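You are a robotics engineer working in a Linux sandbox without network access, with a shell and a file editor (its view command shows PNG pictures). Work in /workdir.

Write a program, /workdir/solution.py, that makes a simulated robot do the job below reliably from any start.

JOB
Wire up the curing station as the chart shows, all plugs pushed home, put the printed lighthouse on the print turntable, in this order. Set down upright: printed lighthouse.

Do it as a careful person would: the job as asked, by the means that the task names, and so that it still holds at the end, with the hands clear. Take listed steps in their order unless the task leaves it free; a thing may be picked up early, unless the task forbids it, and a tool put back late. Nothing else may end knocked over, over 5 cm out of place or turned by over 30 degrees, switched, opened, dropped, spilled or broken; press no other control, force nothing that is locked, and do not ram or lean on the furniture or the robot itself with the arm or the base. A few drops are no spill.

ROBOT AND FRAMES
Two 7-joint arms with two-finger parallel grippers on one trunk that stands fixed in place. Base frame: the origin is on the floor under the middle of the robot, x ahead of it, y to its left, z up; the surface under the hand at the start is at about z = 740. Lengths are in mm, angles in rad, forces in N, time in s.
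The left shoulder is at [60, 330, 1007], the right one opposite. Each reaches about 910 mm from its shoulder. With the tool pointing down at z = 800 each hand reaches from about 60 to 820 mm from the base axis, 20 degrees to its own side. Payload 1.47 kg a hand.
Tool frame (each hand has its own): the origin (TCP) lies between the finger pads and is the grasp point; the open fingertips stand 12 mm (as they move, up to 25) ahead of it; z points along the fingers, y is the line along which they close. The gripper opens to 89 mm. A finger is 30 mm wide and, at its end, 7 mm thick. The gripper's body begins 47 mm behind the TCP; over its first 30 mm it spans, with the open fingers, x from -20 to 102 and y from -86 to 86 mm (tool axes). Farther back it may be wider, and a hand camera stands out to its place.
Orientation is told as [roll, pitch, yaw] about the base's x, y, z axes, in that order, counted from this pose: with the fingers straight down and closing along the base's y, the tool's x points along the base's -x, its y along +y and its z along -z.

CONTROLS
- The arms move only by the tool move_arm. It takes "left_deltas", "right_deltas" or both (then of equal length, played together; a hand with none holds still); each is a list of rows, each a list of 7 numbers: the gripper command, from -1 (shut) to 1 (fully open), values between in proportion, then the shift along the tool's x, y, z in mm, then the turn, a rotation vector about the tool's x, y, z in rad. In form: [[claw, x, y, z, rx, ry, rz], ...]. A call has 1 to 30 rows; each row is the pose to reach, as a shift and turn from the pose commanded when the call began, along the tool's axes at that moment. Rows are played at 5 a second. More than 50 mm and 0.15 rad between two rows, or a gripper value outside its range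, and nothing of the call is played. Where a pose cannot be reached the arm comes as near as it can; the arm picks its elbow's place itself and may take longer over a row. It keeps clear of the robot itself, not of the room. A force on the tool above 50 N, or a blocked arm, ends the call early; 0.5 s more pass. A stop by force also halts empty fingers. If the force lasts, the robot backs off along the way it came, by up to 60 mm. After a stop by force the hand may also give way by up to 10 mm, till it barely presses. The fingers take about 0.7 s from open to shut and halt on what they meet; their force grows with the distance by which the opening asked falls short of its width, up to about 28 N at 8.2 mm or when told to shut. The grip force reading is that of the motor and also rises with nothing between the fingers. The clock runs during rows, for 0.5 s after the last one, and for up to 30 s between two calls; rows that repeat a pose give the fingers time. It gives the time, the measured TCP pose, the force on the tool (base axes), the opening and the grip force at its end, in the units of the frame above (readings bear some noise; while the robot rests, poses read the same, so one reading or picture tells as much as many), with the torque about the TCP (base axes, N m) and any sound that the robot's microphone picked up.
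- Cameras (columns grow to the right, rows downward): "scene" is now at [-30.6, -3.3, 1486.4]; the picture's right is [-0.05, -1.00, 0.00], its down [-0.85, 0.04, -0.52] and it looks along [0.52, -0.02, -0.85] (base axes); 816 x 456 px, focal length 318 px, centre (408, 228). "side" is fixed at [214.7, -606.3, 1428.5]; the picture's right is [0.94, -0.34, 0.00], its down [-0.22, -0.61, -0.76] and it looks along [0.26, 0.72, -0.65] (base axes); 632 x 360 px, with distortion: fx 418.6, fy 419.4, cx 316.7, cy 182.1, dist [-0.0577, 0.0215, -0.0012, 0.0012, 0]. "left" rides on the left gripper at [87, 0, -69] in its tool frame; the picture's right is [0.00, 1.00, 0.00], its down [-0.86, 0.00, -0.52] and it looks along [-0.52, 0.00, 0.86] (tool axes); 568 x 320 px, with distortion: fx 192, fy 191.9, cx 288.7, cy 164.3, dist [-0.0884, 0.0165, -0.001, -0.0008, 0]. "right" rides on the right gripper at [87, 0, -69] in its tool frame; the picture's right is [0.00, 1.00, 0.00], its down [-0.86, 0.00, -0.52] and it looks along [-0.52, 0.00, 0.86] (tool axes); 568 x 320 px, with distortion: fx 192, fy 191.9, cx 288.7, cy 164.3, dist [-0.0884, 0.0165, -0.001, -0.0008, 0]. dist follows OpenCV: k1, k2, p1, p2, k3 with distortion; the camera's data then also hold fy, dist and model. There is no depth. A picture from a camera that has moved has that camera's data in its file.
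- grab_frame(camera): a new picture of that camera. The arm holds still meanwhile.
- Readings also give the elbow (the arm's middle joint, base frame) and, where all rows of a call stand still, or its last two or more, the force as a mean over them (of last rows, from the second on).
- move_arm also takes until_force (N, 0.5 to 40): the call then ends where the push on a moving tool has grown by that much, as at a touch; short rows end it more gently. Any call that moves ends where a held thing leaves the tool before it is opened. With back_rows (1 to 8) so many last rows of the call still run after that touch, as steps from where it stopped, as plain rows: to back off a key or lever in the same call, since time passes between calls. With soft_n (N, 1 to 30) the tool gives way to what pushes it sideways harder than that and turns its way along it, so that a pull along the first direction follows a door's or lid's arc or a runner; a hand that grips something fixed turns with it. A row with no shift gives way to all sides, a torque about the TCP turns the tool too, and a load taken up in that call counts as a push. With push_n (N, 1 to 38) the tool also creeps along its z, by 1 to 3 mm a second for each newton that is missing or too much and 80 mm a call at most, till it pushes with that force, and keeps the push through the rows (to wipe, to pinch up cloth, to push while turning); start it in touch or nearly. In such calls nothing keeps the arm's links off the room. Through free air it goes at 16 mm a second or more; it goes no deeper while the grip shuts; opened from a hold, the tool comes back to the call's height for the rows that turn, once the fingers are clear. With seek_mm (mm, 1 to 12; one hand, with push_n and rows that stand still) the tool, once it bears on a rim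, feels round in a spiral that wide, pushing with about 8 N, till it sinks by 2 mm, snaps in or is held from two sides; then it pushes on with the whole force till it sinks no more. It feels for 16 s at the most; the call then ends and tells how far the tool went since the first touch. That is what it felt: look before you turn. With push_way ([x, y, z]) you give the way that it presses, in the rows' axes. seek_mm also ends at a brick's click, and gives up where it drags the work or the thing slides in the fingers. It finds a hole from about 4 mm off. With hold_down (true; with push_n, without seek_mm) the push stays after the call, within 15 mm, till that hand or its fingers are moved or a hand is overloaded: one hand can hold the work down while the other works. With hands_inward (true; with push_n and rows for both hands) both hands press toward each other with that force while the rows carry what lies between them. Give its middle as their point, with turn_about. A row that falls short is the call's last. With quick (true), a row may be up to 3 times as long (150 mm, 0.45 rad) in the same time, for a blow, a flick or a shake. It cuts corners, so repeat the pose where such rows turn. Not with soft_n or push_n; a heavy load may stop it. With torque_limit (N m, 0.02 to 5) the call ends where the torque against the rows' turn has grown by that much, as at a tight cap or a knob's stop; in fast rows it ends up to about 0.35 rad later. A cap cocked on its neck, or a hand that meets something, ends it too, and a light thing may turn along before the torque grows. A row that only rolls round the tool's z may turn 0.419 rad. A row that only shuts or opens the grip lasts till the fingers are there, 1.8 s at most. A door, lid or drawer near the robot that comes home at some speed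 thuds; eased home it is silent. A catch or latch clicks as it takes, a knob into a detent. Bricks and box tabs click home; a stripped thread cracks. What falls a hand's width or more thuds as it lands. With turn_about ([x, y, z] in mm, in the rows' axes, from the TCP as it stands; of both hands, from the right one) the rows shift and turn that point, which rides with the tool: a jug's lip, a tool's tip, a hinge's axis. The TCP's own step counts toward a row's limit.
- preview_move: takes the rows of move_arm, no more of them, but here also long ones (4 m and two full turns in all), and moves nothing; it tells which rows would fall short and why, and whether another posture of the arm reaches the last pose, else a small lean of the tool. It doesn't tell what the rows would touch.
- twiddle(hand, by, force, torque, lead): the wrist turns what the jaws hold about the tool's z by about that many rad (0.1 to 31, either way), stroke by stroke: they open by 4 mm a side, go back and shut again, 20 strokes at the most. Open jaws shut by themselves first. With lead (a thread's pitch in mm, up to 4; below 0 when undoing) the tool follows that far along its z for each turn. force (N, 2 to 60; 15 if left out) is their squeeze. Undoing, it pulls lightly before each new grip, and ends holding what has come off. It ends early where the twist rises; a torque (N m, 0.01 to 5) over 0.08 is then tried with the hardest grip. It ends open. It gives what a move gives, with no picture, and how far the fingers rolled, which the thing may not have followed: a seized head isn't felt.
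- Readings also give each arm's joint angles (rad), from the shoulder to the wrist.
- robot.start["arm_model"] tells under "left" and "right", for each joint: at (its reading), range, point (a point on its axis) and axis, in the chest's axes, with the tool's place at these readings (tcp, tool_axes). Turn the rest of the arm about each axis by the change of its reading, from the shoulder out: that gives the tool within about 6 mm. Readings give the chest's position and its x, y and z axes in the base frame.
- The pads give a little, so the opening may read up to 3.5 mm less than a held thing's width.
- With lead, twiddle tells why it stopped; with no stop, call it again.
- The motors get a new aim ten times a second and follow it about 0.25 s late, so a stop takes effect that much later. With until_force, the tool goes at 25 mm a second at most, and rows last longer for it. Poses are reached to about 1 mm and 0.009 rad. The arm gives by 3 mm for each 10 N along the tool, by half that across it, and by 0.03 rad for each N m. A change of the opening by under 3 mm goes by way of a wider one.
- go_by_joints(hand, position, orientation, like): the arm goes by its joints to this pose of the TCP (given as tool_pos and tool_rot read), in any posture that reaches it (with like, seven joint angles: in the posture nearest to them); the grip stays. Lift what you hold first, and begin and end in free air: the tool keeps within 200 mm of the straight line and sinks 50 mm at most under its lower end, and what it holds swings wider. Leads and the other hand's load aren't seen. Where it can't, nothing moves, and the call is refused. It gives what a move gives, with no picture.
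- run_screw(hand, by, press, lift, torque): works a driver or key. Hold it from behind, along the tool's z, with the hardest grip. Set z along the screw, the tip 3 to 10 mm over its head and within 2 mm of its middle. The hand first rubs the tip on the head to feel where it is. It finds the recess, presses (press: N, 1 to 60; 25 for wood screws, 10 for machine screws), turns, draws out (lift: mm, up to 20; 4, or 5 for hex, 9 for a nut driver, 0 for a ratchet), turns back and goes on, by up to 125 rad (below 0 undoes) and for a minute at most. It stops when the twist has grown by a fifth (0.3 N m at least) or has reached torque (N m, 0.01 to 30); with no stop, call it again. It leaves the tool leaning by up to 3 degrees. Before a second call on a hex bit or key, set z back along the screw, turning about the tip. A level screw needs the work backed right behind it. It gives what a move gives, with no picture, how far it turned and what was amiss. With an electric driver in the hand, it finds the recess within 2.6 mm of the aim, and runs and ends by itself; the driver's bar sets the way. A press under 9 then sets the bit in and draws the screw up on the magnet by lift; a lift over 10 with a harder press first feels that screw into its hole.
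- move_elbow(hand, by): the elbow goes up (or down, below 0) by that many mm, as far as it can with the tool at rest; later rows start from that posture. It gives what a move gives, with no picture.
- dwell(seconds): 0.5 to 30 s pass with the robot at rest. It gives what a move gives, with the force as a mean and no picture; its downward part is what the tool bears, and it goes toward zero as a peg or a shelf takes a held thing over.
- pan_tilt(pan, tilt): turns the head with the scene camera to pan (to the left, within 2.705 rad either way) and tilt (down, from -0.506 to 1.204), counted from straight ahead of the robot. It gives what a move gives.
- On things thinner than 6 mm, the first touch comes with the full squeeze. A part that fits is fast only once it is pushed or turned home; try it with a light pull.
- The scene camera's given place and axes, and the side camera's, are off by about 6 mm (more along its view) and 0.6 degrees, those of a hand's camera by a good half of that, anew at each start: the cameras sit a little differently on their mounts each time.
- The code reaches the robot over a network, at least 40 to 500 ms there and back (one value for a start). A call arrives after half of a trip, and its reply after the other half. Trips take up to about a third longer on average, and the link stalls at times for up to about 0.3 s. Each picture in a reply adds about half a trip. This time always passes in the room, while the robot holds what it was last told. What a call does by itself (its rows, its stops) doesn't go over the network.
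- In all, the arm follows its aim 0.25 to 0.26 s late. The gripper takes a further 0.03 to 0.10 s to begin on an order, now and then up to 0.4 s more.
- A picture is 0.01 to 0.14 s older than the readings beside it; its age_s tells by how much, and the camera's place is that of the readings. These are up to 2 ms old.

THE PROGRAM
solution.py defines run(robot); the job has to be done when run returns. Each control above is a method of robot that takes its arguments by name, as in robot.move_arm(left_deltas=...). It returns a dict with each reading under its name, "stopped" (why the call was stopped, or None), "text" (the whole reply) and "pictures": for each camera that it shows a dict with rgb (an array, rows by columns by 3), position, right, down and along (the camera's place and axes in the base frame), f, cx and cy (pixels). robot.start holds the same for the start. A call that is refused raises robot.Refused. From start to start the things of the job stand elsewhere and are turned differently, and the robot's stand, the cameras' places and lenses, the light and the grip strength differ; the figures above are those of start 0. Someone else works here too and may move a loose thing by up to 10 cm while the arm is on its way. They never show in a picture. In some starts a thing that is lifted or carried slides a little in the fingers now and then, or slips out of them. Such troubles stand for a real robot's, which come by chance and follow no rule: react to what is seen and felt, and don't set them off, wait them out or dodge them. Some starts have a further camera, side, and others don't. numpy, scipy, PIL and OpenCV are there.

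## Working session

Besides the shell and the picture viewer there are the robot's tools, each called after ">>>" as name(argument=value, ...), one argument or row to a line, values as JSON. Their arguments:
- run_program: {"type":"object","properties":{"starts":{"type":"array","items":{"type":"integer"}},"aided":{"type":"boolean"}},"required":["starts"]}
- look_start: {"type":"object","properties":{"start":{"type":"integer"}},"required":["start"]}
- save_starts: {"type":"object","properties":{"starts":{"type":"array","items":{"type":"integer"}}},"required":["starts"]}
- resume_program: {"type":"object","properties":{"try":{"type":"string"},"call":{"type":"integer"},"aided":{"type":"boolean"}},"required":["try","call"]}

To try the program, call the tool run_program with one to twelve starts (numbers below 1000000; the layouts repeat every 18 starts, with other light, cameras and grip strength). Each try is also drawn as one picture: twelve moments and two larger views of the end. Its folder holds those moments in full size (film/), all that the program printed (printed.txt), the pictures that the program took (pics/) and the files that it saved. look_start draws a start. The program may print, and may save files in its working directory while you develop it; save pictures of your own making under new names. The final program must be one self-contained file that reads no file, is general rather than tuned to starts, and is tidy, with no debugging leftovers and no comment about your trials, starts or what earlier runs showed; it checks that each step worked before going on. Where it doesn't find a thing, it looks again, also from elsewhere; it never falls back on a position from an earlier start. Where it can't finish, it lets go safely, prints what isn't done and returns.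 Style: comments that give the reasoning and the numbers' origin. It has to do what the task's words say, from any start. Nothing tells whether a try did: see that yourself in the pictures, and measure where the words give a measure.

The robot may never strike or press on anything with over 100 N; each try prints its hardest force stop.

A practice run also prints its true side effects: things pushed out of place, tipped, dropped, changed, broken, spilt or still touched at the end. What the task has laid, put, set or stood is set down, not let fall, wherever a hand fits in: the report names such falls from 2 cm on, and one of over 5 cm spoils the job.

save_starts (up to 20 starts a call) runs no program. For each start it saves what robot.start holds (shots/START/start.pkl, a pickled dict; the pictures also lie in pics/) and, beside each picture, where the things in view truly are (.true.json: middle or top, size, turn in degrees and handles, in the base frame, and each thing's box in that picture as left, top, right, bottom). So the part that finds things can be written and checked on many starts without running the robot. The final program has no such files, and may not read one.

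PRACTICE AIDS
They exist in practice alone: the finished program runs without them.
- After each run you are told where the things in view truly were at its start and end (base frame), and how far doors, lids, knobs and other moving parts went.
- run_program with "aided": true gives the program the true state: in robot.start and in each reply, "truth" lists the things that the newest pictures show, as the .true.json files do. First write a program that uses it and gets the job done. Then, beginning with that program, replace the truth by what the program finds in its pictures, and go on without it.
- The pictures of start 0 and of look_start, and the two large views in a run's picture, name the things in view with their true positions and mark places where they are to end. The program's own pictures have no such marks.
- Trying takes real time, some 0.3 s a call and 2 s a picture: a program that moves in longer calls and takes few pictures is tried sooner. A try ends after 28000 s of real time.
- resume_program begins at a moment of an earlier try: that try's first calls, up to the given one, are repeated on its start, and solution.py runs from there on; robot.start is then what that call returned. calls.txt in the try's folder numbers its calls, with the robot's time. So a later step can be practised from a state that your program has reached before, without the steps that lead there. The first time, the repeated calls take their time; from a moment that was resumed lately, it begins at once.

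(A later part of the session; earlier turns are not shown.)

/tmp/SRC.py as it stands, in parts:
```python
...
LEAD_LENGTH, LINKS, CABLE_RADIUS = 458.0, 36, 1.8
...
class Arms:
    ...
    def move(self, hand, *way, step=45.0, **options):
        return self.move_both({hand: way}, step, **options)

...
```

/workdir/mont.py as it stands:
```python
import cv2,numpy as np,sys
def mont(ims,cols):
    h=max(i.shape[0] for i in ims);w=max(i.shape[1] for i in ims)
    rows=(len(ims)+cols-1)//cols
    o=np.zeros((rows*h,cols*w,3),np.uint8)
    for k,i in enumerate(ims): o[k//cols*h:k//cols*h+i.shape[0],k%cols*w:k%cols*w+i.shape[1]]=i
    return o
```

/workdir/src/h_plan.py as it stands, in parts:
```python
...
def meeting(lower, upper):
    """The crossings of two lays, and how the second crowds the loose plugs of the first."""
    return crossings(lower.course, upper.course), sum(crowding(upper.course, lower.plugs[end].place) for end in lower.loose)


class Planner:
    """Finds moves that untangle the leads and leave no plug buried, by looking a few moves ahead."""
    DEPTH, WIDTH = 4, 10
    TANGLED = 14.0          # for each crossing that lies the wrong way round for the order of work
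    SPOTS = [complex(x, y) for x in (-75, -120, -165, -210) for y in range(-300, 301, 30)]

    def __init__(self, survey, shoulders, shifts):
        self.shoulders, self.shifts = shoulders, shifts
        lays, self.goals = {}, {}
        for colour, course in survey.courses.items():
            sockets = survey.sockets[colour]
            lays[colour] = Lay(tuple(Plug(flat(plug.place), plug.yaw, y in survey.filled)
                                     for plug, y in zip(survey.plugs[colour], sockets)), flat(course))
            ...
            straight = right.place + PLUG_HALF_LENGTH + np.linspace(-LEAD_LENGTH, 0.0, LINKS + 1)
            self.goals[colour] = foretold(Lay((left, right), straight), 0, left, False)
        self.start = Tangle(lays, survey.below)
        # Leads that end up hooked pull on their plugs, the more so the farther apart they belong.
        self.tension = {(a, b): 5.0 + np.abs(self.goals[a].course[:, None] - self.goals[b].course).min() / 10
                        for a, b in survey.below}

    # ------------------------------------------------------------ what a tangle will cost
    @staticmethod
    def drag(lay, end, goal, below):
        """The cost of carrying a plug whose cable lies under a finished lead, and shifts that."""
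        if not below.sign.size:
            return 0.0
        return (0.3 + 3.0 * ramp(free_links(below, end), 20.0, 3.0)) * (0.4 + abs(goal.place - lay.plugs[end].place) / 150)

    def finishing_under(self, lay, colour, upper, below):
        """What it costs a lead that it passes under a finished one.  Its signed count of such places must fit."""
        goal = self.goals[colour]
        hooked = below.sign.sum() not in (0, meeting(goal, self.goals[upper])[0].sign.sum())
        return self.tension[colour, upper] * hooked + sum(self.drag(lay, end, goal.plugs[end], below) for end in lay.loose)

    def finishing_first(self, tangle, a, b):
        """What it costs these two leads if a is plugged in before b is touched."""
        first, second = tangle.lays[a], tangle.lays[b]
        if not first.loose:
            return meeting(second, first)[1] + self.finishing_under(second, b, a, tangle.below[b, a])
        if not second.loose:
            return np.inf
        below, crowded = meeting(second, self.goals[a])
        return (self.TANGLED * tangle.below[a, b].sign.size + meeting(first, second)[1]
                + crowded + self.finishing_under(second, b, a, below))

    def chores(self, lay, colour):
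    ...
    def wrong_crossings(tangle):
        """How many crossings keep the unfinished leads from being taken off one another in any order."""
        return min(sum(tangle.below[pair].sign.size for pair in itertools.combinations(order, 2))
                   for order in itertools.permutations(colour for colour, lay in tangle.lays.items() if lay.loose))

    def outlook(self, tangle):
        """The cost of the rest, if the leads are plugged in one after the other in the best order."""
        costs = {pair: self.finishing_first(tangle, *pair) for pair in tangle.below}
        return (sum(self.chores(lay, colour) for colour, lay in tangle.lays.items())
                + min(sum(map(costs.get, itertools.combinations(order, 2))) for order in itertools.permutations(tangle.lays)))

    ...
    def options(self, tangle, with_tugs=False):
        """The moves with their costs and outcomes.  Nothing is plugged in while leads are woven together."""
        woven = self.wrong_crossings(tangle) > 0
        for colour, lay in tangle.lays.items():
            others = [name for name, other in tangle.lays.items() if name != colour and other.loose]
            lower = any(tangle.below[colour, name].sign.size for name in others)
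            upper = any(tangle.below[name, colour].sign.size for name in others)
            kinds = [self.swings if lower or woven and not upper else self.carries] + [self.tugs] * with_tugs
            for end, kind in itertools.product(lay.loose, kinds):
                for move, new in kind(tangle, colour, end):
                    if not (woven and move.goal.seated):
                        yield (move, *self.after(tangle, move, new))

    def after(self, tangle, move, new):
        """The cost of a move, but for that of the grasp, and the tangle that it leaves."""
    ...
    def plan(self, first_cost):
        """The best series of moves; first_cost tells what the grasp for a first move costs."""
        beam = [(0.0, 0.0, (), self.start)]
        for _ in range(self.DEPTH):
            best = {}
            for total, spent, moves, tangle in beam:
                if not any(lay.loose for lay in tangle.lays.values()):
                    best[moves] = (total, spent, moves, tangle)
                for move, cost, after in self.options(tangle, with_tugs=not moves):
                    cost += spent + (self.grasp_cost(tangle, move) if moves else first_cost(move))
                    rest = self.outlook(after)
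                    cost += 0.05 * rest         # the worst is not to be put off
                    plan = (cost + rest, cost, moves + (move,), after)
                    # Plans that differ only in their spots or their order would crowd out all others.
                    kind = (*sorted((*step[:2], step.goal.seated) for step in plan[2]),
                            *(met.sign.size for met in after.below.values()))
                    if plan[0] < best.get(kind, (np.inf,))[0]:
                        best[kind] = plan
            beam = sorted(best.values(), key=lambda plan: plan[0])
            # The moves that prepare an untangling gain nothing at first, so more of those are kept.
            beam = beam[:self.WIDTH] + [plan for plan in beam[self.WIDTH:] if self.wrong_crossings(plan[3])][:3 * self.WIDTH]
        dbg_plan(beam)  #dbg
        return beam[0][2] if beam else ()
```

```bash
cd /workdir && cat src/g_arms.py src/j_tower.py; cat devtail.py tp.py
```

```text
# ---------------------------------------------------------------- the arms
TRAVEL_Z = 140.0            # TCP height at which the fingers pass over everything on the bench


class Arms:
    """Moves the hands through grip frames given in the station's frame."""

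    def __init__(self, robot):
        self.robot, self.reading = robot, robot.start
        self.station = {hand: Frame() for hand in HANDS}
        self.mount = {hand: np.zeros(6) for hand in HANDS}
        self.opening = {hand: self.gap(hand) for hand in HANDS}
        self.heard = ''

    def grip(self, hand):
        return self.station[hand].relate(Frame(self.reading[f'{hand}_tool_pos'], euler(*self.reading[f'{hand}_tool_rot'])))

    def gap(self, hand):
        return self.reading[f'{hand}_finger_gap']

    def look(self, hand):
        return View(self.robot.grab_frame(camera=hand)['pictures'][hand], self.station[hand], self.mount[hand])

    @property
    def shoulders(self):
        return {hand: flat(self.station[hand].inner([60.0, 330.0 * SIDE[hand], 0.0])) for hand in HANDS}

    def stretch(self, hand, places):
        """The level distance from the shoulder; the arm reaches about 725 mm with the tool down."""
        return np.abs(flat(np.array(places)) - self.shoulders[hand])

    def parked(self, hand):
        """High beside the robot: out of the other arm's way and of the scene camera's sight."""
        return self.station[hand].relate(Frame([330.0, 400.0 * SIDE[hand], 1050.0]))

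    def rise(self, hand):
        """The way straight up to the height of travel."""
        here = self.grip(hand)
        return [at_height(here, TRAVEL_Z)] if here.place[2] < TRAVEL_Z - 10 else []

    def alone(self, hand, way):
        """The ways of both hands: one rises and goes its way, the other gets out of it."""
        other = HANDS[1 - HANDS.index(hand)]
        return {hand: self.rise(hand) + list(way), other: self.rise(other) + [self.parked(other)]}

    def _between(self, hand, way, step, turn):
        """Frames from the present one along the way, at most step and turn apart."""
        def coordinates(frame):
            roll, pitch, yaw = Rotation.from_matrix(frame.axes).as_euler('xyz')
            # The wrist turns far outward but little inward, so yaw is counted accordingly.
            return np.array([*frame.place, roll, pitch, SIDE[hand] * (wrap(SIDE[hand] * yaw - 1.3) + 1.3)])

        corners = [coordinates(frame) for frame in [self.grip(hand)] + list(way)]
        frames = []
        for start, end in zip(corners, corners[1:]):
            count = int(max(norm(end[:3] - start[:3]) / step, np.abs(end[3:] - start[3:]).sum() / turn)) + 1
            frames += [Frame(at[:3], euler(*at[3:])) for at in np.linspace(start, end, count + 1)[1:]]
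        return frames

    def _rows(self, hand, start, frames):
        claw = float(np.clip(self.opening[hand] / 44.5 - 1, -1, 1))
        steps = [start.relate(frame) for frame in frames]
        return [[claw, *(TOOL_DOWN @ step.place).tolist(),
                 *(TOOL_DOWN @ Rotation.from_matrix(step.axes).as_rotvec()).tolist()] for step in steps]

    def _paths(self, ways, step, turn):
        paths = {hand: self._between(hand, way, step, turn) for hand, way in ways.items()}
        length = max(map(len, paths.values()))
        return {hand: path + path[-1:] * (length - len(path)) for hand, path in paths.items()}

    def _play(self, starts, paths, **options):
        """One call of move_arm; returns why it was stopped, if it was."""
        try:
            self.reading = self.robot.move_arm(**options, **{
                f'{hand}_deltas': self._rows(hand, starts[hand], path) for hand, path in paths.items()})
        except self.robot.Refused as refusal:
            raise Trouble(f'a move was refused ({refusal})')
        self.heard += self.reading.get('heard') or ''
        dbg_move(self, paths, options)  #dbg
        return self.reading['stopped']

    def reaches(self, ways):
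        paths = self._paths(ways, 400.0, 0.8)
        try:
            reply = self.robot.preview_move(**{f'{hand}_deltas': self._rows(hand, self.grip(hand), path[:30])
                                               for hand, path in paths.items()})
        except self.robot.Refused:
            return False
        dbg('   preview', {k: v for k, v in reply.items() if 'short' in k} or reply['text'][:60])  #dbg
        return not any('fall short' in key for key in reply)

    def move_both(self, ways, step=45.0, **options):
        """Plays the ways; tells whether the touch that until_force asks for ended them."""
        paths = self._paths(ways, step, 0.13)
        if step > 10.0:         # after quick rows the arm needs one more to settle
            paths = {hand: path + path[-1:] for hand, path in paths.items()}
        starts = {hand: self.grip(hand) for hand in ways}
        while any(paths.values()):
            stopped = self._play(starts, {hand: path[:30] for hand, path in paths.items()}, **options)
            if stopped and 'as much as was asked' in stopped:
                return True
            if stopped:
                raise Trouble(stopped)
            starts = {hand: path[:30][-1] for hand, path in paths.items()}
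            paths = {hand: path[30:] for hand, path in paths.items()}
        if not options and any(norm(self.grip(hand).place - way[-1].place) > 12.0 for hand, way in ways.items()):
            raise Trouble('an arm fell short of its goal')
        return False

    def move(self, hand, *way, step=45.0, **options):
        return self.move_both({hand: way}, step, **options)

    def move_alone(self, hand, *way):
        self.move_both(self.alone(hand, way))

    def set_fingers(self, hand, opening):
        self.opening[hand] = opening
        self.move(hand, self.grip(hand), step=1.0)

    def seek(self, hand):
        """Feels for a hole ahead and pushes into it; the caller judges by the outcome."""
        here = self.grip(hand)
        self._play({hand: here}, {hand: [here]}, push_n=20.0, seek_mm=5.0, push_way=(TOOL_DOWN @ here.axes[0]).tolist())

    def ease(self, hand):
        """Takes a lasting forward push off, or the hand would spring ahead as the fingers open."""
        for _ in range(4):
            force = (self.reading[f'{hand}_wrist_force'] @ self.station[hand].axes)[0]
            if force > -4.0:
                return
            self.move(hand, shifted(self.grip(hand), force / 2.6 * AHEAD), step=10.0)   # it gives 1 mm for 2.2 N


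class Lighthouse:
    TURNTABLE = np.array([42.5, -170.0, 76.0])      # the middle of its plate
    GALLERY = 41.0                                  # height of the grip: the widest part, 26 mm
    OPENING = 48.0
    ASIDE = 360.0                                   # no lead gets farther left than this
    # Views of the bench, left part first: hand, TCP x and y.
    VANTAGES = (('left', -175, 280), ('left', -175, 40), ('right', -175, -220), ('left', -230, 380),
                ('left', -100, 300), ('right', -230, -40), ('right', -100, -300))

    def __init__(self, arms):
        self.arms = arms

    def in_the_way(self, views):
        """Whether it is where a lead or a hand could sweep it over."""
        tower = find_tower(views)
        return tower is not None and tower.place[1] < self.ASIDE

    def find(self):
        """Looks along the bench; returns the lighthouse's frame and the view that shows it."""
        for hand, x, y in self.VANTAGES:
            self.arms.opening[hand] = 0.0
            self.arms.move_alone(hand, grip_frame([x, y, 185.0]))
            view = self.arms.look(hand)
            tower = find_tower([view])
            dbg_truth(self.arms, 'lighthouse')  #dbg
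            if tower is not None:
                return tower, view
        raise Trouble('the lighthouse is not in sight')

    def bare_spot(self, view, x, y):
        """The place near x, y with the most room around it."""
        points = bench_level(0.0)
        score = np.minimum(room_on_bench([view]), 60.0) - np.linalg.norm((points - [x, y, 0.0]) * [0.15, 0.8, 0], axis=2)
        return points[np.unravel_index(score.argmax(), score.shape)]

    def grips(self, hand, base, lean):
        """Grips round the gallery of a lighthouse that stands at base, the easiest first."""
        ahead = np.angle(flat(base) - self.arms.shoulders[hand]) if lean > 0.2 else 0.0
        grips = [grip_frame(base + (self.GALLERY + 4.0) * UP, ahead + SIDE[hand] * turn, lean) for turn in (0, 0.5, -0.5, 1.0)]
        return [grip for grip in grips if clears_station(grip)]

    def plan(self, tower, goal):
        """Hand, grip and grip at the goal; a leaning hand reaches farther."""
        for lean in (LEAN, 0.3, 0.5, 0.65):
            for hand in sorted(HANDS, key=lambda hand: self.arms.stretch(hand, tower.place)):
                if max(self.arms.stretch(hand, tower.place), self.arms.stretch(hand, goal)) > 730 + 247 * np.sin(lean):
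                    continue
                for grip, end in itertools.product(self.grips(hand, tower.place, lean)[:2], self.grips(hand, goal, lean)[:2]):
                    way = [raised(grip, 90.0), grip, raised(grip, 90.0), raised(end, 30.0), raised(end, -12.0)]
                    if self.arms.reaches(self.arms.alone(hand, way)):
                        return hand, grip, end
        return None

    def carry(self, tower, hand, grip, end):
        """Takes the standing lighthouse and sets it down by touch."""
        arms = self.arms
        held = grip.relate(tower)
        arms.opening[hand] = self.OPENING
        arms.move_alone(hand, at_height(grip, TRAVEL_Z), raised(grip, 55.0))
        for _ in range(2):      # from above, and again with the fingers round it
            view = arms.look(hand)
            now = fit_shape([view], 'purple', TOWER, tower, (0, 10, 10, 0, 0, 0), (12.0, 4.0))
            dbg('   tower', now, round(likeness([view], 'purple', TOWER, now), 2))  #dbg
            if likeness([view], 'purple', TOWER, now) < 0.6 or norm(now.place - tower.place) > 15.0:
                raise Trouble('the lighthouse is no longer where it was')
            grip, tower = Frame(grip.place + now.place - tower.place, grip.axes), now
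            if arms.move(hand, at_height(grip, arms.grip(hand).place[2]), grip, step=5.0, until_force=3.0):
                raise Trouble('the fingers met something beside the lighthouse')
        arms.set_fingers(hand, 0.0)
        if not 17.0 < arms.gap(hand) < 31.0:
            raise Trouble('the fingers did not close on the lighthouse')
        # It goes just over the plugs, and rises only before the boxes: a fall is then a short one.
        low = grip.place[2] + 22.0
        way = [at_height(grip, low), at_height(end, low)]
        if end.place[0] > 0:
            front = [at_height(Frame([min(frame.place[0], -150.0), *frame.place[1:]], frame.axes), low + 15.0) for frame in way]
            way = [way[0], *front, at_height(front[1], end.place[2] + 20.0), raised(end, 20.0)]
        arms.move(hand, *way, step=18.0)
        dbg_truth(self.arms, 'lighthouse', hand); arms.look(hand); dbg_truth(self.arms, 'lighthouse', hand)  #dbg
        if not arms.move(hand, raised(end, 8.0), raised(end, -8.0), step=2.0, until_force=2.5):
            raise Trouble('the lighthouse met nothing to stand on')
        arms.set_fingers(hand, self.OPENING)
        here = arms.grip(hand)
        arms.move(hand, raised(here, 55.0), step=15.0)
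        view = arms.look(hand)
        goal = Frame([*end.carry(held).place[:2], end.carry(held).place[2]], UPRIGHT)
        now = fit_shape([view], 'purple', TOWER, goal, (0, 10, 10, 0, 0, 0))
        dbg('   tower set', now, round(likeness([view], 'purple', TOWER, now), 2)); dbg_truth(self.arms, 'lighthouse')  #dbg
        if likeness([view], 'purple', TOWER, now) < 0.62 or norm(now.place - goal.place) > 14.0:
            raise Trouble('the lighthouse does not stand where it was set down')

    def let_go(self):
        for hand in HANDS:
            here = self.arms.grip(hand)
            try:
                if self.arms.opening[hand] == 0.0 and self.arms.gap(hand) > 10.0:
                    self.arms.move(hand, at_height(here, self.GALLERY - 5.0), step=4.0, until_force=2.5)
                if here.place[2] < TRAVEL_Z + 20:
                    self.arms.set_fingers(hand, self.OPENING)
                    self.arms.move(hand, raised(self.arms.grip(hand), 55.0), step=15.0)
            except Trouble as trouble:
                print(f'While letting go: {trouble}.')

    def bring(self, onto_turntable):
        """Stands the lighthouse on the turntable, or else aside, where no lead can sweep it over."""
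        for _ in range(8):
            try:
                tower, view = self.find()
                if tower.rise < 1.0:
                    raise Trouble('the lighthouse lies on its side')
                if not onto_turntable and tower.place[1] > self.ASIDE:
                    return
                goal = self.TURNTABLE if onto_turntable else self.bare_spot(view, -200.0, self.ASIDE + 28.0)
                plan = self.plan(tower, goal)
                if plan:
                    return self.carry(tower, *plan)
                # Neither arm reaches both places, so it changes hands by way of the bench.
                plan = self.plan(tower, self.bare_spot(view, -260.0, 0.0))
                if plan:
                    self.carry(tower, *plan)
            except Trouble as trouble:
                print(f'Trying anew: {trouble}.')
                self.let_go()
        raise Trouble('the lighthouse could not be moved')


def run(robot):
    arms = Arms(robot)
    try:
        wiring, lighthouse = Wiring(arms, get_bearings(arms)), Lighthouse(arms)
        wiring.run(lighthouse)
        lighthouse.bring(onto_turntable=True)
        arms.move_both({hand: arms.rise(hand) + [arms.parked(hand)] for hand in HANDS})
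        print('Done.')
    except Trouble as trouble:
        print(f'Giving up: {trouble}.')


# ================= development only
import pickle as _pickle, time as _time, traceback as _tb
Frame.__repr__ = lambda f: '(%.1f %.1f %.1f y%.0f r%.0f)' % (*f.place, np.degrees(f.yaw), np.degrees(f.rise))
Wiring.ROUNDS = 24
STATE = {'truth': None, 'lines': []}
def dbg(*a):
    line = ' '.join(str(x) for x in a)
    STATE['lines'].append(line)
    if STATE.get('live'):
        with open('dbg.txt', 'a') as f: f.write(line + '\n')
def dbg_move(arms, ways, options):
    r = arms.reading
    h = list(ways)[0]
    dbg('     #%d t%.0f' % (STATE.get('calls', 0), r['clock']), h[0], 'to', ways[h][-1], '->', arms.grip(h), 'F', r[h + '_wrist_force'], 'gap', r[h + '_finger_gap'],
        {k: v for k, v in options.items() if k != 'push_way'} or '', (r['stopped'] or '')[:75].replace('the force on the tool changed by as much as was ask', 'TOUCH'),
        {k: v for k, v in r.items() if not k.startswith(('left_', 'right_', 'chest', 'head', 'text', 'truth', 'pictures', 'clock', 'stopped', 'left joints', 'right joints', 'stops'))} or '')
def true_frame(t):
    s = STATE['station']
    if 'plug' in t['name']:
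        return s.relate(Frame(t['centre'], euler(0, np.radians(t['tilt'] - 90), np.radians(t['yaw'] + 90))))
    return s.relate(Frame(t['centre'], euler(0, np.radians(t['tilt'] - 90), np.radians(t['yaw']))))
def dbg_truth(arms, what='plug', hand=None):
    if not STATE['truth']: return
    STATE.setdefault('station', arms.station['right'])
    out = []
    for t in STATE['truth']:
        if what in t['name'] and 'lead' not in t['name'] and ('plug' in t['name'] or what == 'lighthouse'):
            f = true_frame(t)
            if hand:
                f = arms.grip(hand).relate(f)
                if norm(f.place) > 50: continue
            out.append(t['name'][0] + repr(f))
    dbg('      TRUE', *out)
def _short(m): return m.colour[0] + 'LR'[m.end] + ('' if m.goal.seated else '(%d,%d)' % (m.goal.place.real, m.goal.place.imag))
def dbg_plan(beam):
    for total, spent, moves, _ in beam[:1]: dbg('   plan %.1f' % total, *map(_short, moves))
def dbg_survey(arms, survey):
    dbg('SURVEY filled', sorted(survey.filled), 'under', {a[0] + b[0]: [int(s) for s in m.sign] for (a, b), m in survey.below.items() if m.sign.size}); dbg_truth(arms)
    STATE.setdefault('surveys', []).append(dict(call=STATE.get('calls'), courses=survey.courses, below={k: tuple(m) for k, m in survey.below.items()},
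        plugs={c: [(p.place, p.axes) for p in ps] for c, ps in survey.plugs.items()}, filled=survey.filled, sockets=survey.sockets,
        station={h: (f.place, f.axes) for h, f in arms.station.items()}, mount=arms.mount))
    _pickle.dump(STATE['surveys'], open('surveys.pkl', 'wb'))
def dbg_step(step, planner, survey):
    m = step.move; cost, after = planner.after(planner.start, m)
    dbg('STEP', step.hand, _short(m), step.plug, 'cost %.1f+%.1f' % (cost, step.cost), 'free %.0f' % survey.free_length(m.colour, m.end), 'BACKWARDS' * step.backwards)
    STATE['surveys'][-1].update(move=_short(m), colour=m.colour, foretold=after.lays[m.colour].course, free=survey.free_length(m.colour, m.end))
    _pickle.dump(STATE['surveys'], open('surveys.pkl', 'wb'))
class _Proxy:
    def __init__(s, robot):
        s._r = robot; s.start = robot.start; s.Refused = robot.Refused; s.log = [('start', {}, robot.start)]
    def save(s):
        slim = [(n, kw, {k: ({c: {a: b for a, b in q.items() if a != 'rgb'} for c, q in v.items()} if k == 'pictures' else v) for k, v in r.items()}) for n, kw, r in s.log]
        _pickle.dump(slim, open('calls.pkl', 'wb'))
    def __getattr__(s, name):
        def call(**kw):
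            STATE['calls'] = STATE.get('calls', 0) + 1
            r = getattr(s._r, name)(**kw)
            if name == 'grab_frame':
                old = STATE['truth'] if s.log[-1][0] == 'grab_frame' and STATE['truth'] else []
                STATE['truth'] = r.get('truth') and r['truth'] + [t for t in old if all(t['name'] != u['name'] or t.get('centre') != u.get('centre') for u in r['truth'])]
                dbg('     #%d PIC' % STATE['calls'], kw['camera'])
            s.log.append((name, kw, r))
            if name == 'grab_frame' or STATE['calls'] % 10 == 0 or 'cannot go on' in str(r.get('stopped')): s.save()
            return r
        return call
_run, _print = run, print
def print(*a):
    dbg('>>', *a); _print(*a)
def run(robot):
    STATE['live'] = True
    p = _Proxy(robot); t0 = _time.process_time()
    try:
        _run(p)
    except Exception:
        dbg(_tb.format_exc()); _print(_tb.format_exc()[-900:])
    finally:
        _print('cpu %.0f s, calls %d' % (_time.process_time() - t0, len(p.log)))
        p.save()
from dev import *
BGR={'red':(0,0,220),'yellow':(0,170,230),'green':(0,150,0),'blue':(220,60,0)}
class Fake:
    def __init__(s,d):
        s.courses,s.sockets,s.tops,s.filled=d['courses'],d['sockets'],d['tops'],set()
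        s.plugs={}
        for c,P in s.courses.items():
            s.plugs[c]=[level_frame(*P[i][:2],7.,np.angle(flat(P[j])-flat(P[k]))) for i,j,k in ((1,0,2),(-2,-1,-3))]
        s.below={}
        for a,b in itertools.combinations(s.courses,2):
            met,top=crossings(flat(s.courses[a]),flat(s.courses[b])),np.array(s.tops[a,b][1],bool)
            s.below[a, b] = Crossings(met.first[~top], met.second[~top], met.sign[~top])
            s.below[b, a] = Crossings(met.second[top], met.first[top], -met.sign[top])
def pic(t,txt,k=3.2):
    im=np.full((125,230,3),255,np.uint8)
    px=lambda z:np.round(np.stack([(368-np.imag(z))/k,(10-np.real(z))/k],-1)).astype(np.int32)
    cv2.line(im,(0,104),(230,104),(200,200,200))
    for c,l in t.lays.items():
        cv2.polylines(im,[px(l.course)],False,BGR[c],1,cv2.LINE_AA)
        for p in l.plugs: cv2.circle(im,tuple(px(p.place)),3,BGR[c],-1)
    for (a,b),m in t.below.items():
        for l in m.first: cv2.circle(im,tuple(px(t.lays[a].course[int(round(l))])),3,BGR[b],1)
    cv2.putText(im,txt,(2,120),0,.4,(0,0,0),1); cv2.rectangle(im,(0,0),(229,124),(0,0,0)); return im
if __name__=='__main__':
    S=pickle.load(open('surveys.pkl','rb')); rows=[]
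    for n in map(int,sys.argv[1:]):
        d=S[n]; st=d['station']; st=st['left'] if isinstance(st,dict) else st
        st=Frame(*st) if isinstance(st,tuple) else st
        import collections; P=Planner(Fake(d),{s:flat(st.inner([60,330*s,0])) for s in (1,-1)},collections.Counter())
        t=P.start; ims=[pic(t,f'{n} h{P.outlook(t):.1f}')]; tot=0; t0=time.time(); out=[]
        while any(l.loose for l in t.lays.values()) and len(ims)<16:
            P.start=t
            fc=lambda m: np.inf if m.kind=='tug' else P.grasp_cost(t,m)
            moves=P.plan(fc); total=float(STATE['lines'][-1].split()[1]); m=moves[0]; P.shifts[m[:2]]+=not m.goal.seated; c,t2=[o[1:] for o in P.options(t) if o[0]==m][0]; g=fc(m); t=t2; tot+=c+g
            ims.append(pic(t,f'{m.colour[0]}{"LR"[m.end]} {c:.1f}+{g:.1f} t{total:.0f} '+' '.join(a[0]+b[0]+str(u.sign.size) for (a,b),u in t.below.items() if u.sign.size)))
            out.append(m.colour[0]+'LR'[m.end]+('' if m.goal.seated else '(%d,%d)'%(m.goal.place.real,m.goal.place.imag)))
        print(n,'%.1f hook %.1f'%(tot,P.outlook(t)),'%.1fs'%(time.time()-t0),*out)
        ims+= [np.full_like(ims[0],255)]*(-len(ims)%7); rows+=ims
    cv2.imwrite('v/s.png',mont(rows,7))
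```

```bash
cd /workdir && cp -r src old/src_$(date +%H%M) && python3 - <<'E'
import re
p='src/h_plan.py'; s=open(p).read()
s=s.replace("""    TANGLED = 14.0          # for each crossing that lies the wrong way round for the order of work
""","""    TANGLED = 6.0           # for each crossing that has to be undone
""")
s=s.replace("""        return (self.TANGLED * tangle.below[a, b].sign.size + meeting(first, second)[1]
                + crowded + self.finishing_under(second, b, a, below))
""","""        return (sum(self.undoing(tangle, b, link) for link in tangle.below[a, b].second) + meeting(first, second)[1]
                + crowded + self.finishing_under(second, b, a, below))
""")
s=s.replace("""    def finishing_first(self, tangle, a, b):
""","""    def undoing(self, tangle, colour, link):
        \"\"\"The cost of taking a lead off another at this link: what lies on that leg has to go first.\"\"\"
        held = np.concatenate([met.first for (lower, _), met in tangle.below.items() if lower == colour])
        return self.TANGLED * min(1.0 + abs(link - end * LINKS) / 12 + np.sum((held > link) == end)
                                  for end in tangle.lays[colour].loose)

    def finishing_first(self, tangle, a, b):
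""")
s=s.replace('''        """The moves with their costs and outcomes.  Nothing is plugged in while leads are woven together."""
        woven = self.wrong_crossings(tangle) > 0
''','''        """The moves with their costs and outcomes."""
''')
s=s.replace("""            others = [name for name, other in tangle.lays.items() if name != colour and other.loose]
            lower = any(tangle.below[colour, name].sign.size for name in others)
            upper = any(tangle.below[name, colour].sign.size for name in others)
            kinds = [self.swings if lower or woven and not upper else self.carries] + [self.tugs] * with_tugs
""","""            held = any(met.sign.size and tangle.lays[upper].loose for (lower, upper), met in tangle.below.items() if lower == colour)
            kinds = [self.swings if held else self.carries] + [self.tugs] * with_tugs
""")
s=s.replace("""                    if not (woven and move.goal.seated):
                        yield (move, *self.after(tangle, move, new))
""","""                    yield (move, *self.after(tangle, move, new))
""")
s=s.replace("""            beam = sorted(best.values(), key=lambda plan: plan[0])
            # The moves that prepare an untangling gain nothing at first, so more of those are kept.
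            beam = beam[:self.WIDTH] + [plan for plan in beam[self.WIDTH:] if self.wrong_crossings(plan[3])][:3 * self.WIDTH]
""","""            beam = sorted(best.values(), key=lambda plan: plan[0])[:self.WIDTH]
""")
a=s.index("    @staticmethod\n    def wrong_crossings"); b=s.index("    def outlook")
s=s[:a]+s[b:]
open(p,'w').write(s)
E
cat dev.py | head -20; timeout 550 python3 tp.py 11 7 1
```

```text
import glob,pickle,json,time,os,sys
_src=''.join(open(f).read() for f in sorted(glob.glob('/workdir/src/*.py')))+open('/workdir/devtail.py').read()
open('/tmp/SRC.py','w').write(_src); exec(compile(_src,'/tmp/SRC.py','exec')); print=_print
np.set_printoptions(suppress=True,precision=2,linewidth=170)
from mont import mont
def ld(n): return pickle.load(open(sorted(glob.glob(f'/workdir/runs/{n}'))[-1]+'/log.pkl','rb'))
def outline(view,shape,frame,im,sc,off=(0,0),col=(0,255,255)):
    for part in shape.parts:
        c=view.project(frame.outer(part)); h=cv2.convexHull(c.astype(np.float32)).reshape(-1,2)
        cv2.polylines(im,[np.round(((h-off)+.5)*sc*16-8).astype(np.int32)],True,col,1,cv2.LINE_AA,4)
def crop(view,shape,frame,half=40,sc=4,others=()):
    c=np.round(view.project(frame.place)).astype(int)-half
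    big=cv2.copyMakeBorder(view.rgb[:,:,::-1],400,400,400,400,0)
    c=np.clip(c,-390,[800,600])
    im=cv2.resize(big[c[1]+400:c[1]+400+2*half,c[0]+400:c[0]+400+2*half],None,fx=sc,fy=sc,interpolation=cv2.INTER_CUBIC)
    for o in others: outline(view,shape,o,im,sc,c,(255,0,255))
    outline(view,shape,frame,im,sc,c); return np.ascontiguousarray(im[::-1,::-1])
def calls(run):
    d=sorted(glob.glob(f'/workdir/runs/{run}'))[-1]
    return d,pickle.load(open(d+'/calls.pkl','rb'))
11 35.7 hook 4.6 33.4s bR(-210,120) rR(-144,31) gR(-239,-191) yR(-123,-198) bL rL(-123,117) rL(-159,161) yL(-124,86) gL(-139,-50) rR(-133,-84) gL(-210,-150) rR(-125,-45) yL yR gR
7 18.5 hook 0.0 24.6s gL(-210,-90) gR bL(-137,286) rR(-86,246) bR(-210,120) rR rL bL yR yL gL bR
1 23.8 hook 0.0 39.5s bR(-210,120) yL(-88,64) bL rL(-75,300) yR(-210,0) rL(-165,210) rR rL gL gR yR(-165,-180) yL bR yR
```

View /workdir/v/s.png

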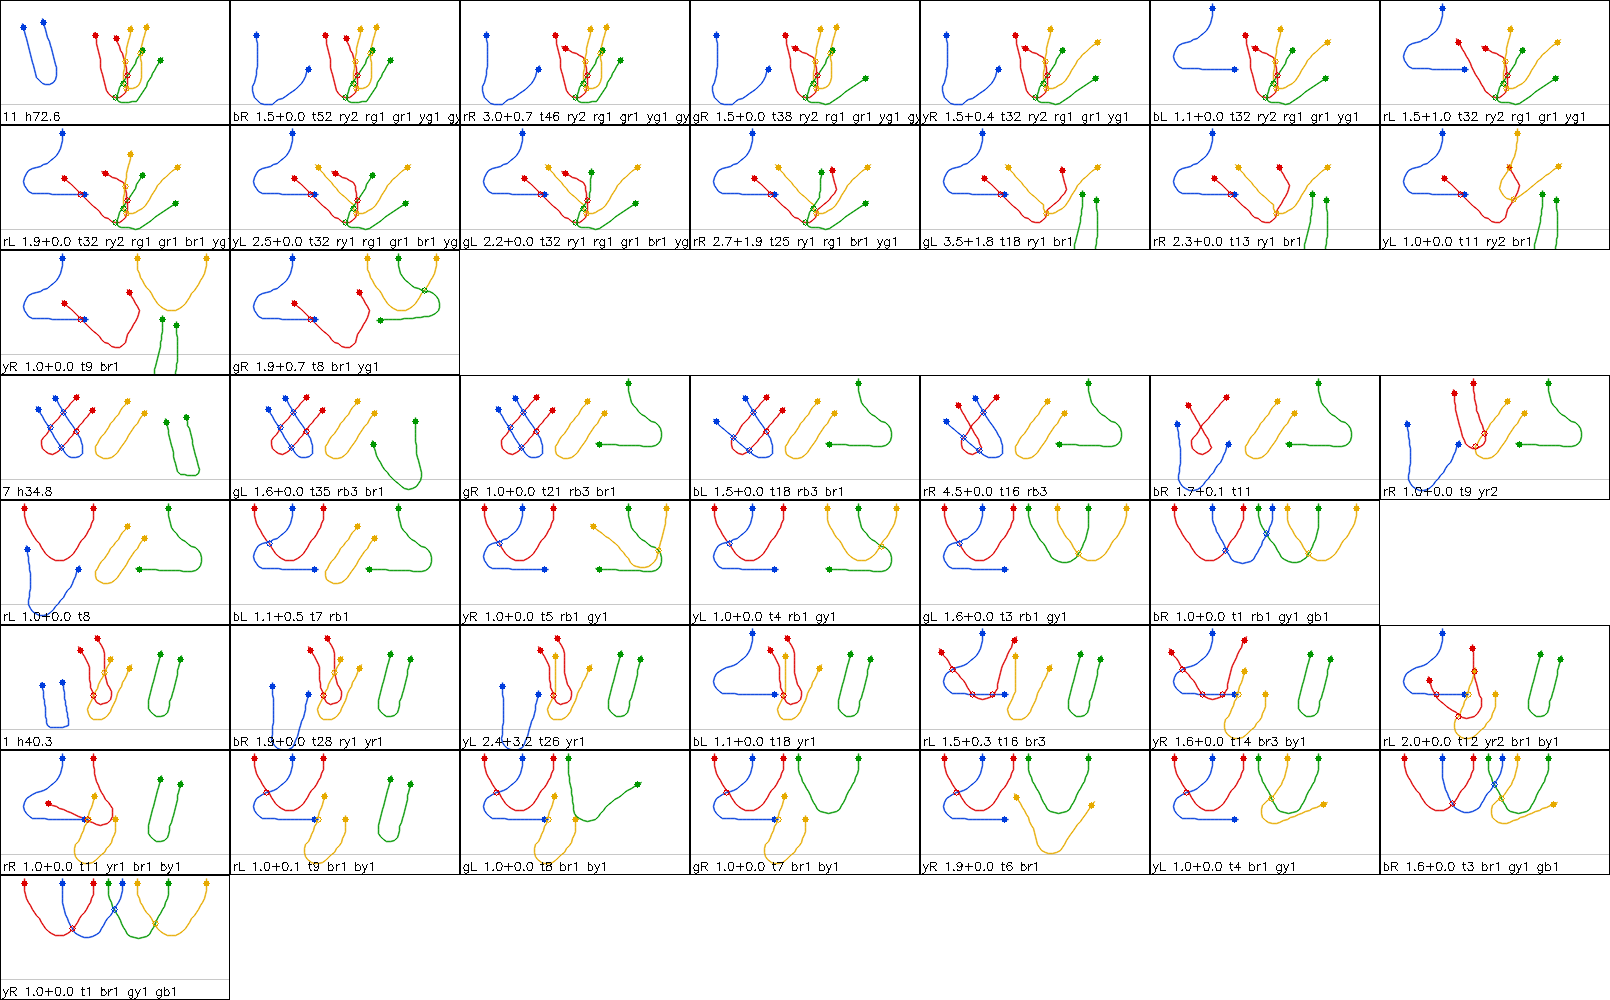

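```bash
cd /workdir && cat build.py; cat e1.py | head -40; sed -n 20,80p dev.py; cat brief.py; ls runs | tail -5
```

```text
import glob,sys,re
src=''.join(open(f).read() for f in sorted(glob.glob('/workdir/src/*.py')))
if len(sys.argv)>2: src+=open(sys.argv[2]).read()
if sys.argv[1]=='dev': src+=open('/workdir/devtail.py').read()
else: src=''.join(l for l in src.splitlines(True) if not l.rstrip().endswith('#dbg'))
compile(src,'solution.py','exec')
open('/workdir/solution.py','w').write(src); print(len(src.splitlines()),'lines')

def run(robot):
    arms = Arms(robot)
    w = Wiring(arms, get_bearings(arms))
    survey = w.survey(SURVEY_POSES[0])
    def pics():
        arms.look('right'); dbg_truth(arms, 'blue')
    def take(hand, colour, plug, y, survey):
        step = Step(0, hand, colour, plug, y, True, False, Surroundings(survey.views, plug).grasp(lean_at(y)))
        plug, views = w.sight_plug(step, survey)
        return w.pick_plug(hand, colour, plug, Surroundings(views, plug).grasp(lean_at(y)))
    (pl, yl), (pr, yr) = w.pairs(survey, 'blue')
    held = take('left', 'blue', pr, yr, survey)
    try: arms.move('right', Frame([-250, -150, 150], euler(0, -0.55, 1.0)))
    except Trouble as t: print(t)
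    pics()
    x, y = pr.place[:2]
    def go(dx, yy, z, yaw=0.):
        arms.move('left', grip_for(level_frame(x + dx, yy, z, yaw), held), step=15.); pics()
    go(-20, y, 120, pr.yaw); go(-50, y, 170, pr.yaw); go(-80, y, 220, pr.yaw); go(-80, y - 100, 220); go(-40, y - 110, 130); go(0, y - 110, 50)
    go(-80, y - 60, 220); go(-100, y, 300); go(-100, y, 360); go(-100, y, 440); go(-40, y - 60, 200); go(0, y - 60, 50)
    return d,pickle.load(open(d+'/calls.pkl','rb'))
def picture(d,C,i):
    (cam,p),=C[i][2]['pictures'].items()
    files=sorted((f for f in glob.glob(f'{d}/pics/*.png') if not os.path.basename(f).startswith('000')),key=lambda f:int(os.path.basename(f).split('_')[0]))
    order=[k for k,c in enumerate(C) if k and c[2].get('pictures')]
    f=files[len(files)-len(order)+order.index(i)]; assert cam in f,(f,cam)
    return cam,dict(p,rgb=cv2.imread(f)[:,:,::-1].copy())
def show(run,idx,sc=1.0,cols=3,box=None):
    d,C=calls(run); ims=[]
    for i in idx:
        cam,p=picture(d,C,i); im=p['rgb'][:,:,::-1]
        if cam in HANDS: im=im[::-1,::-1]
        if box: im=im[box[1]:box[3],box[0]:box[2]]
        im=cv2.resize(im,None,fx=sc,fy=sc,interpolation=cv2.INTER_CUBIC); cv2.putText(im,f'{i}{cam[0]}',(5,20),0,.7,(255,0,255),2); ims.append(im)
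    cv2.imwrite('/workdir/v/s.png',mont(ims,cols))
def lviews(n):
    D=pickle.load(open(f'/workdir/runs/011_start{n}/views.pkl','rb'))
    st={h:Frame(*D['station'][h]) for h in HANDS}
    return [View(p,st[h],D['mount'][h]) for h,p,t in D['shots']],D,st
def topview(v,x0,x1,y0,y1,k,z=3.):
    P=grid([0,0,z],[1,0,0],np.arange(x1,x0,-k),[0,1,0],np.arange(y1,y0,-k))
    return np.clip(v.at_points(v.balanced,P,how=cv2.INTER_CUBIC)[:,:,::-1]*190,0,255).astype(np.uint8).copy()
BGR={'red':(0,0,160),'yellow':(0,140,200),'green':(0,110,0),'blue':(160,0,0)}
def rviews(run,k):
    d,C=calls(run); S=pickle.load(open(d+'/surveys.pkl','rb'))[k]; V=[]
    for i in (S['call']-1,S['call']):
        h,p=picture(d,C,i); V.append(View(p,Frame(*S['station'][h]),S['mount'][h]))
    return V,S
def story(run,ks=None,k=2.0,cols=4,box=(-350,0,-340,420)):
    d,C=calls(run); A=pickle.load(open(d+'/surveys.pkl','rb')); out=[]
    px=lambda z:np.round(np.stack([(box[3]-np.imag(z))/k,(box[1]-np.real(z))/k],-1)).astype(np.int32)
    for n in ks or range(len(A)):
        V,S=rviews(run,n); ims=[topview(v,*box,k,2.) for v in V]; h=int(box[3]/k)
        im=np.concatenate([ims[0][:,:h],ims[1][:,h:]],1); im=(im*.7+70).astype(np.uint8)
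        for c,P in S['courses'].items(): cv2.polylines(im,[px(flat(P))],False,BGR[c],1,cv2.LINE_AA)
        for (a,b),m in S['below'].items():
            for s in m[0]: cv2.circle(im,tuple(px(flat(along(S['courses'][a],s)))),4,BGR[b],2)
        if n and 'foretold' in A[n-1]:
            for q in px(A[n-1]['foretold']): cv2.circle(im,tuple(q),1,(0,0,0),-1)
        cv2.putText(im,f"{n} #{S['call']} next {S.get('move','')} {'' if S.get('free',458)>457 else int(S['free'])}",(3,im.shape[0]-5),0,.5,(255,0,255),1); out.append(im)
    cv2.imwrite('/workdir/v/s.png',mont(out,cols))
import sys,re,glob
# python3 brief.py RUN [from [to]]  -- steps with call numbers
d=sorted(glob.glob(f'/workdir/runs/{sys.argv[1]}'))[-1]
lo,hi=(list(map(int,sys.argv[2:]))+[0,99999][len(sys.argv)-2:])
n=0; prev=''
for l in open(d+'/dbg.txt').read().splitlines():
    m=re.match(r'\s+#(\d+)',l)
    if m:
        n=int(m.group(1))
        if lo<=n<=hi and ('thud' in l or 'above 50' in l or 'exceed' in l): print(l.strip()[:200])
        continue
    if not lo<=n<=hi: continue
    if l.startswith('      TRUE'):
        if prev.startswith('SURVEY'):
            print('   T',re.sub(r'\.\d','',l[11:]).replace(' r0)',')').replace(' r-0)',')'))
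    elif l.startswith(('STEP','>>','SURVEY','   home','   grasp','   SEEK','   seat','   tower')) or "Error" in l or l.startswith("   plan"): print(n,re.sub(r'\.0\b','',l)[:170])
    prev=l
012_start0
013_start0
013_start1
013_start11
013_start7
```

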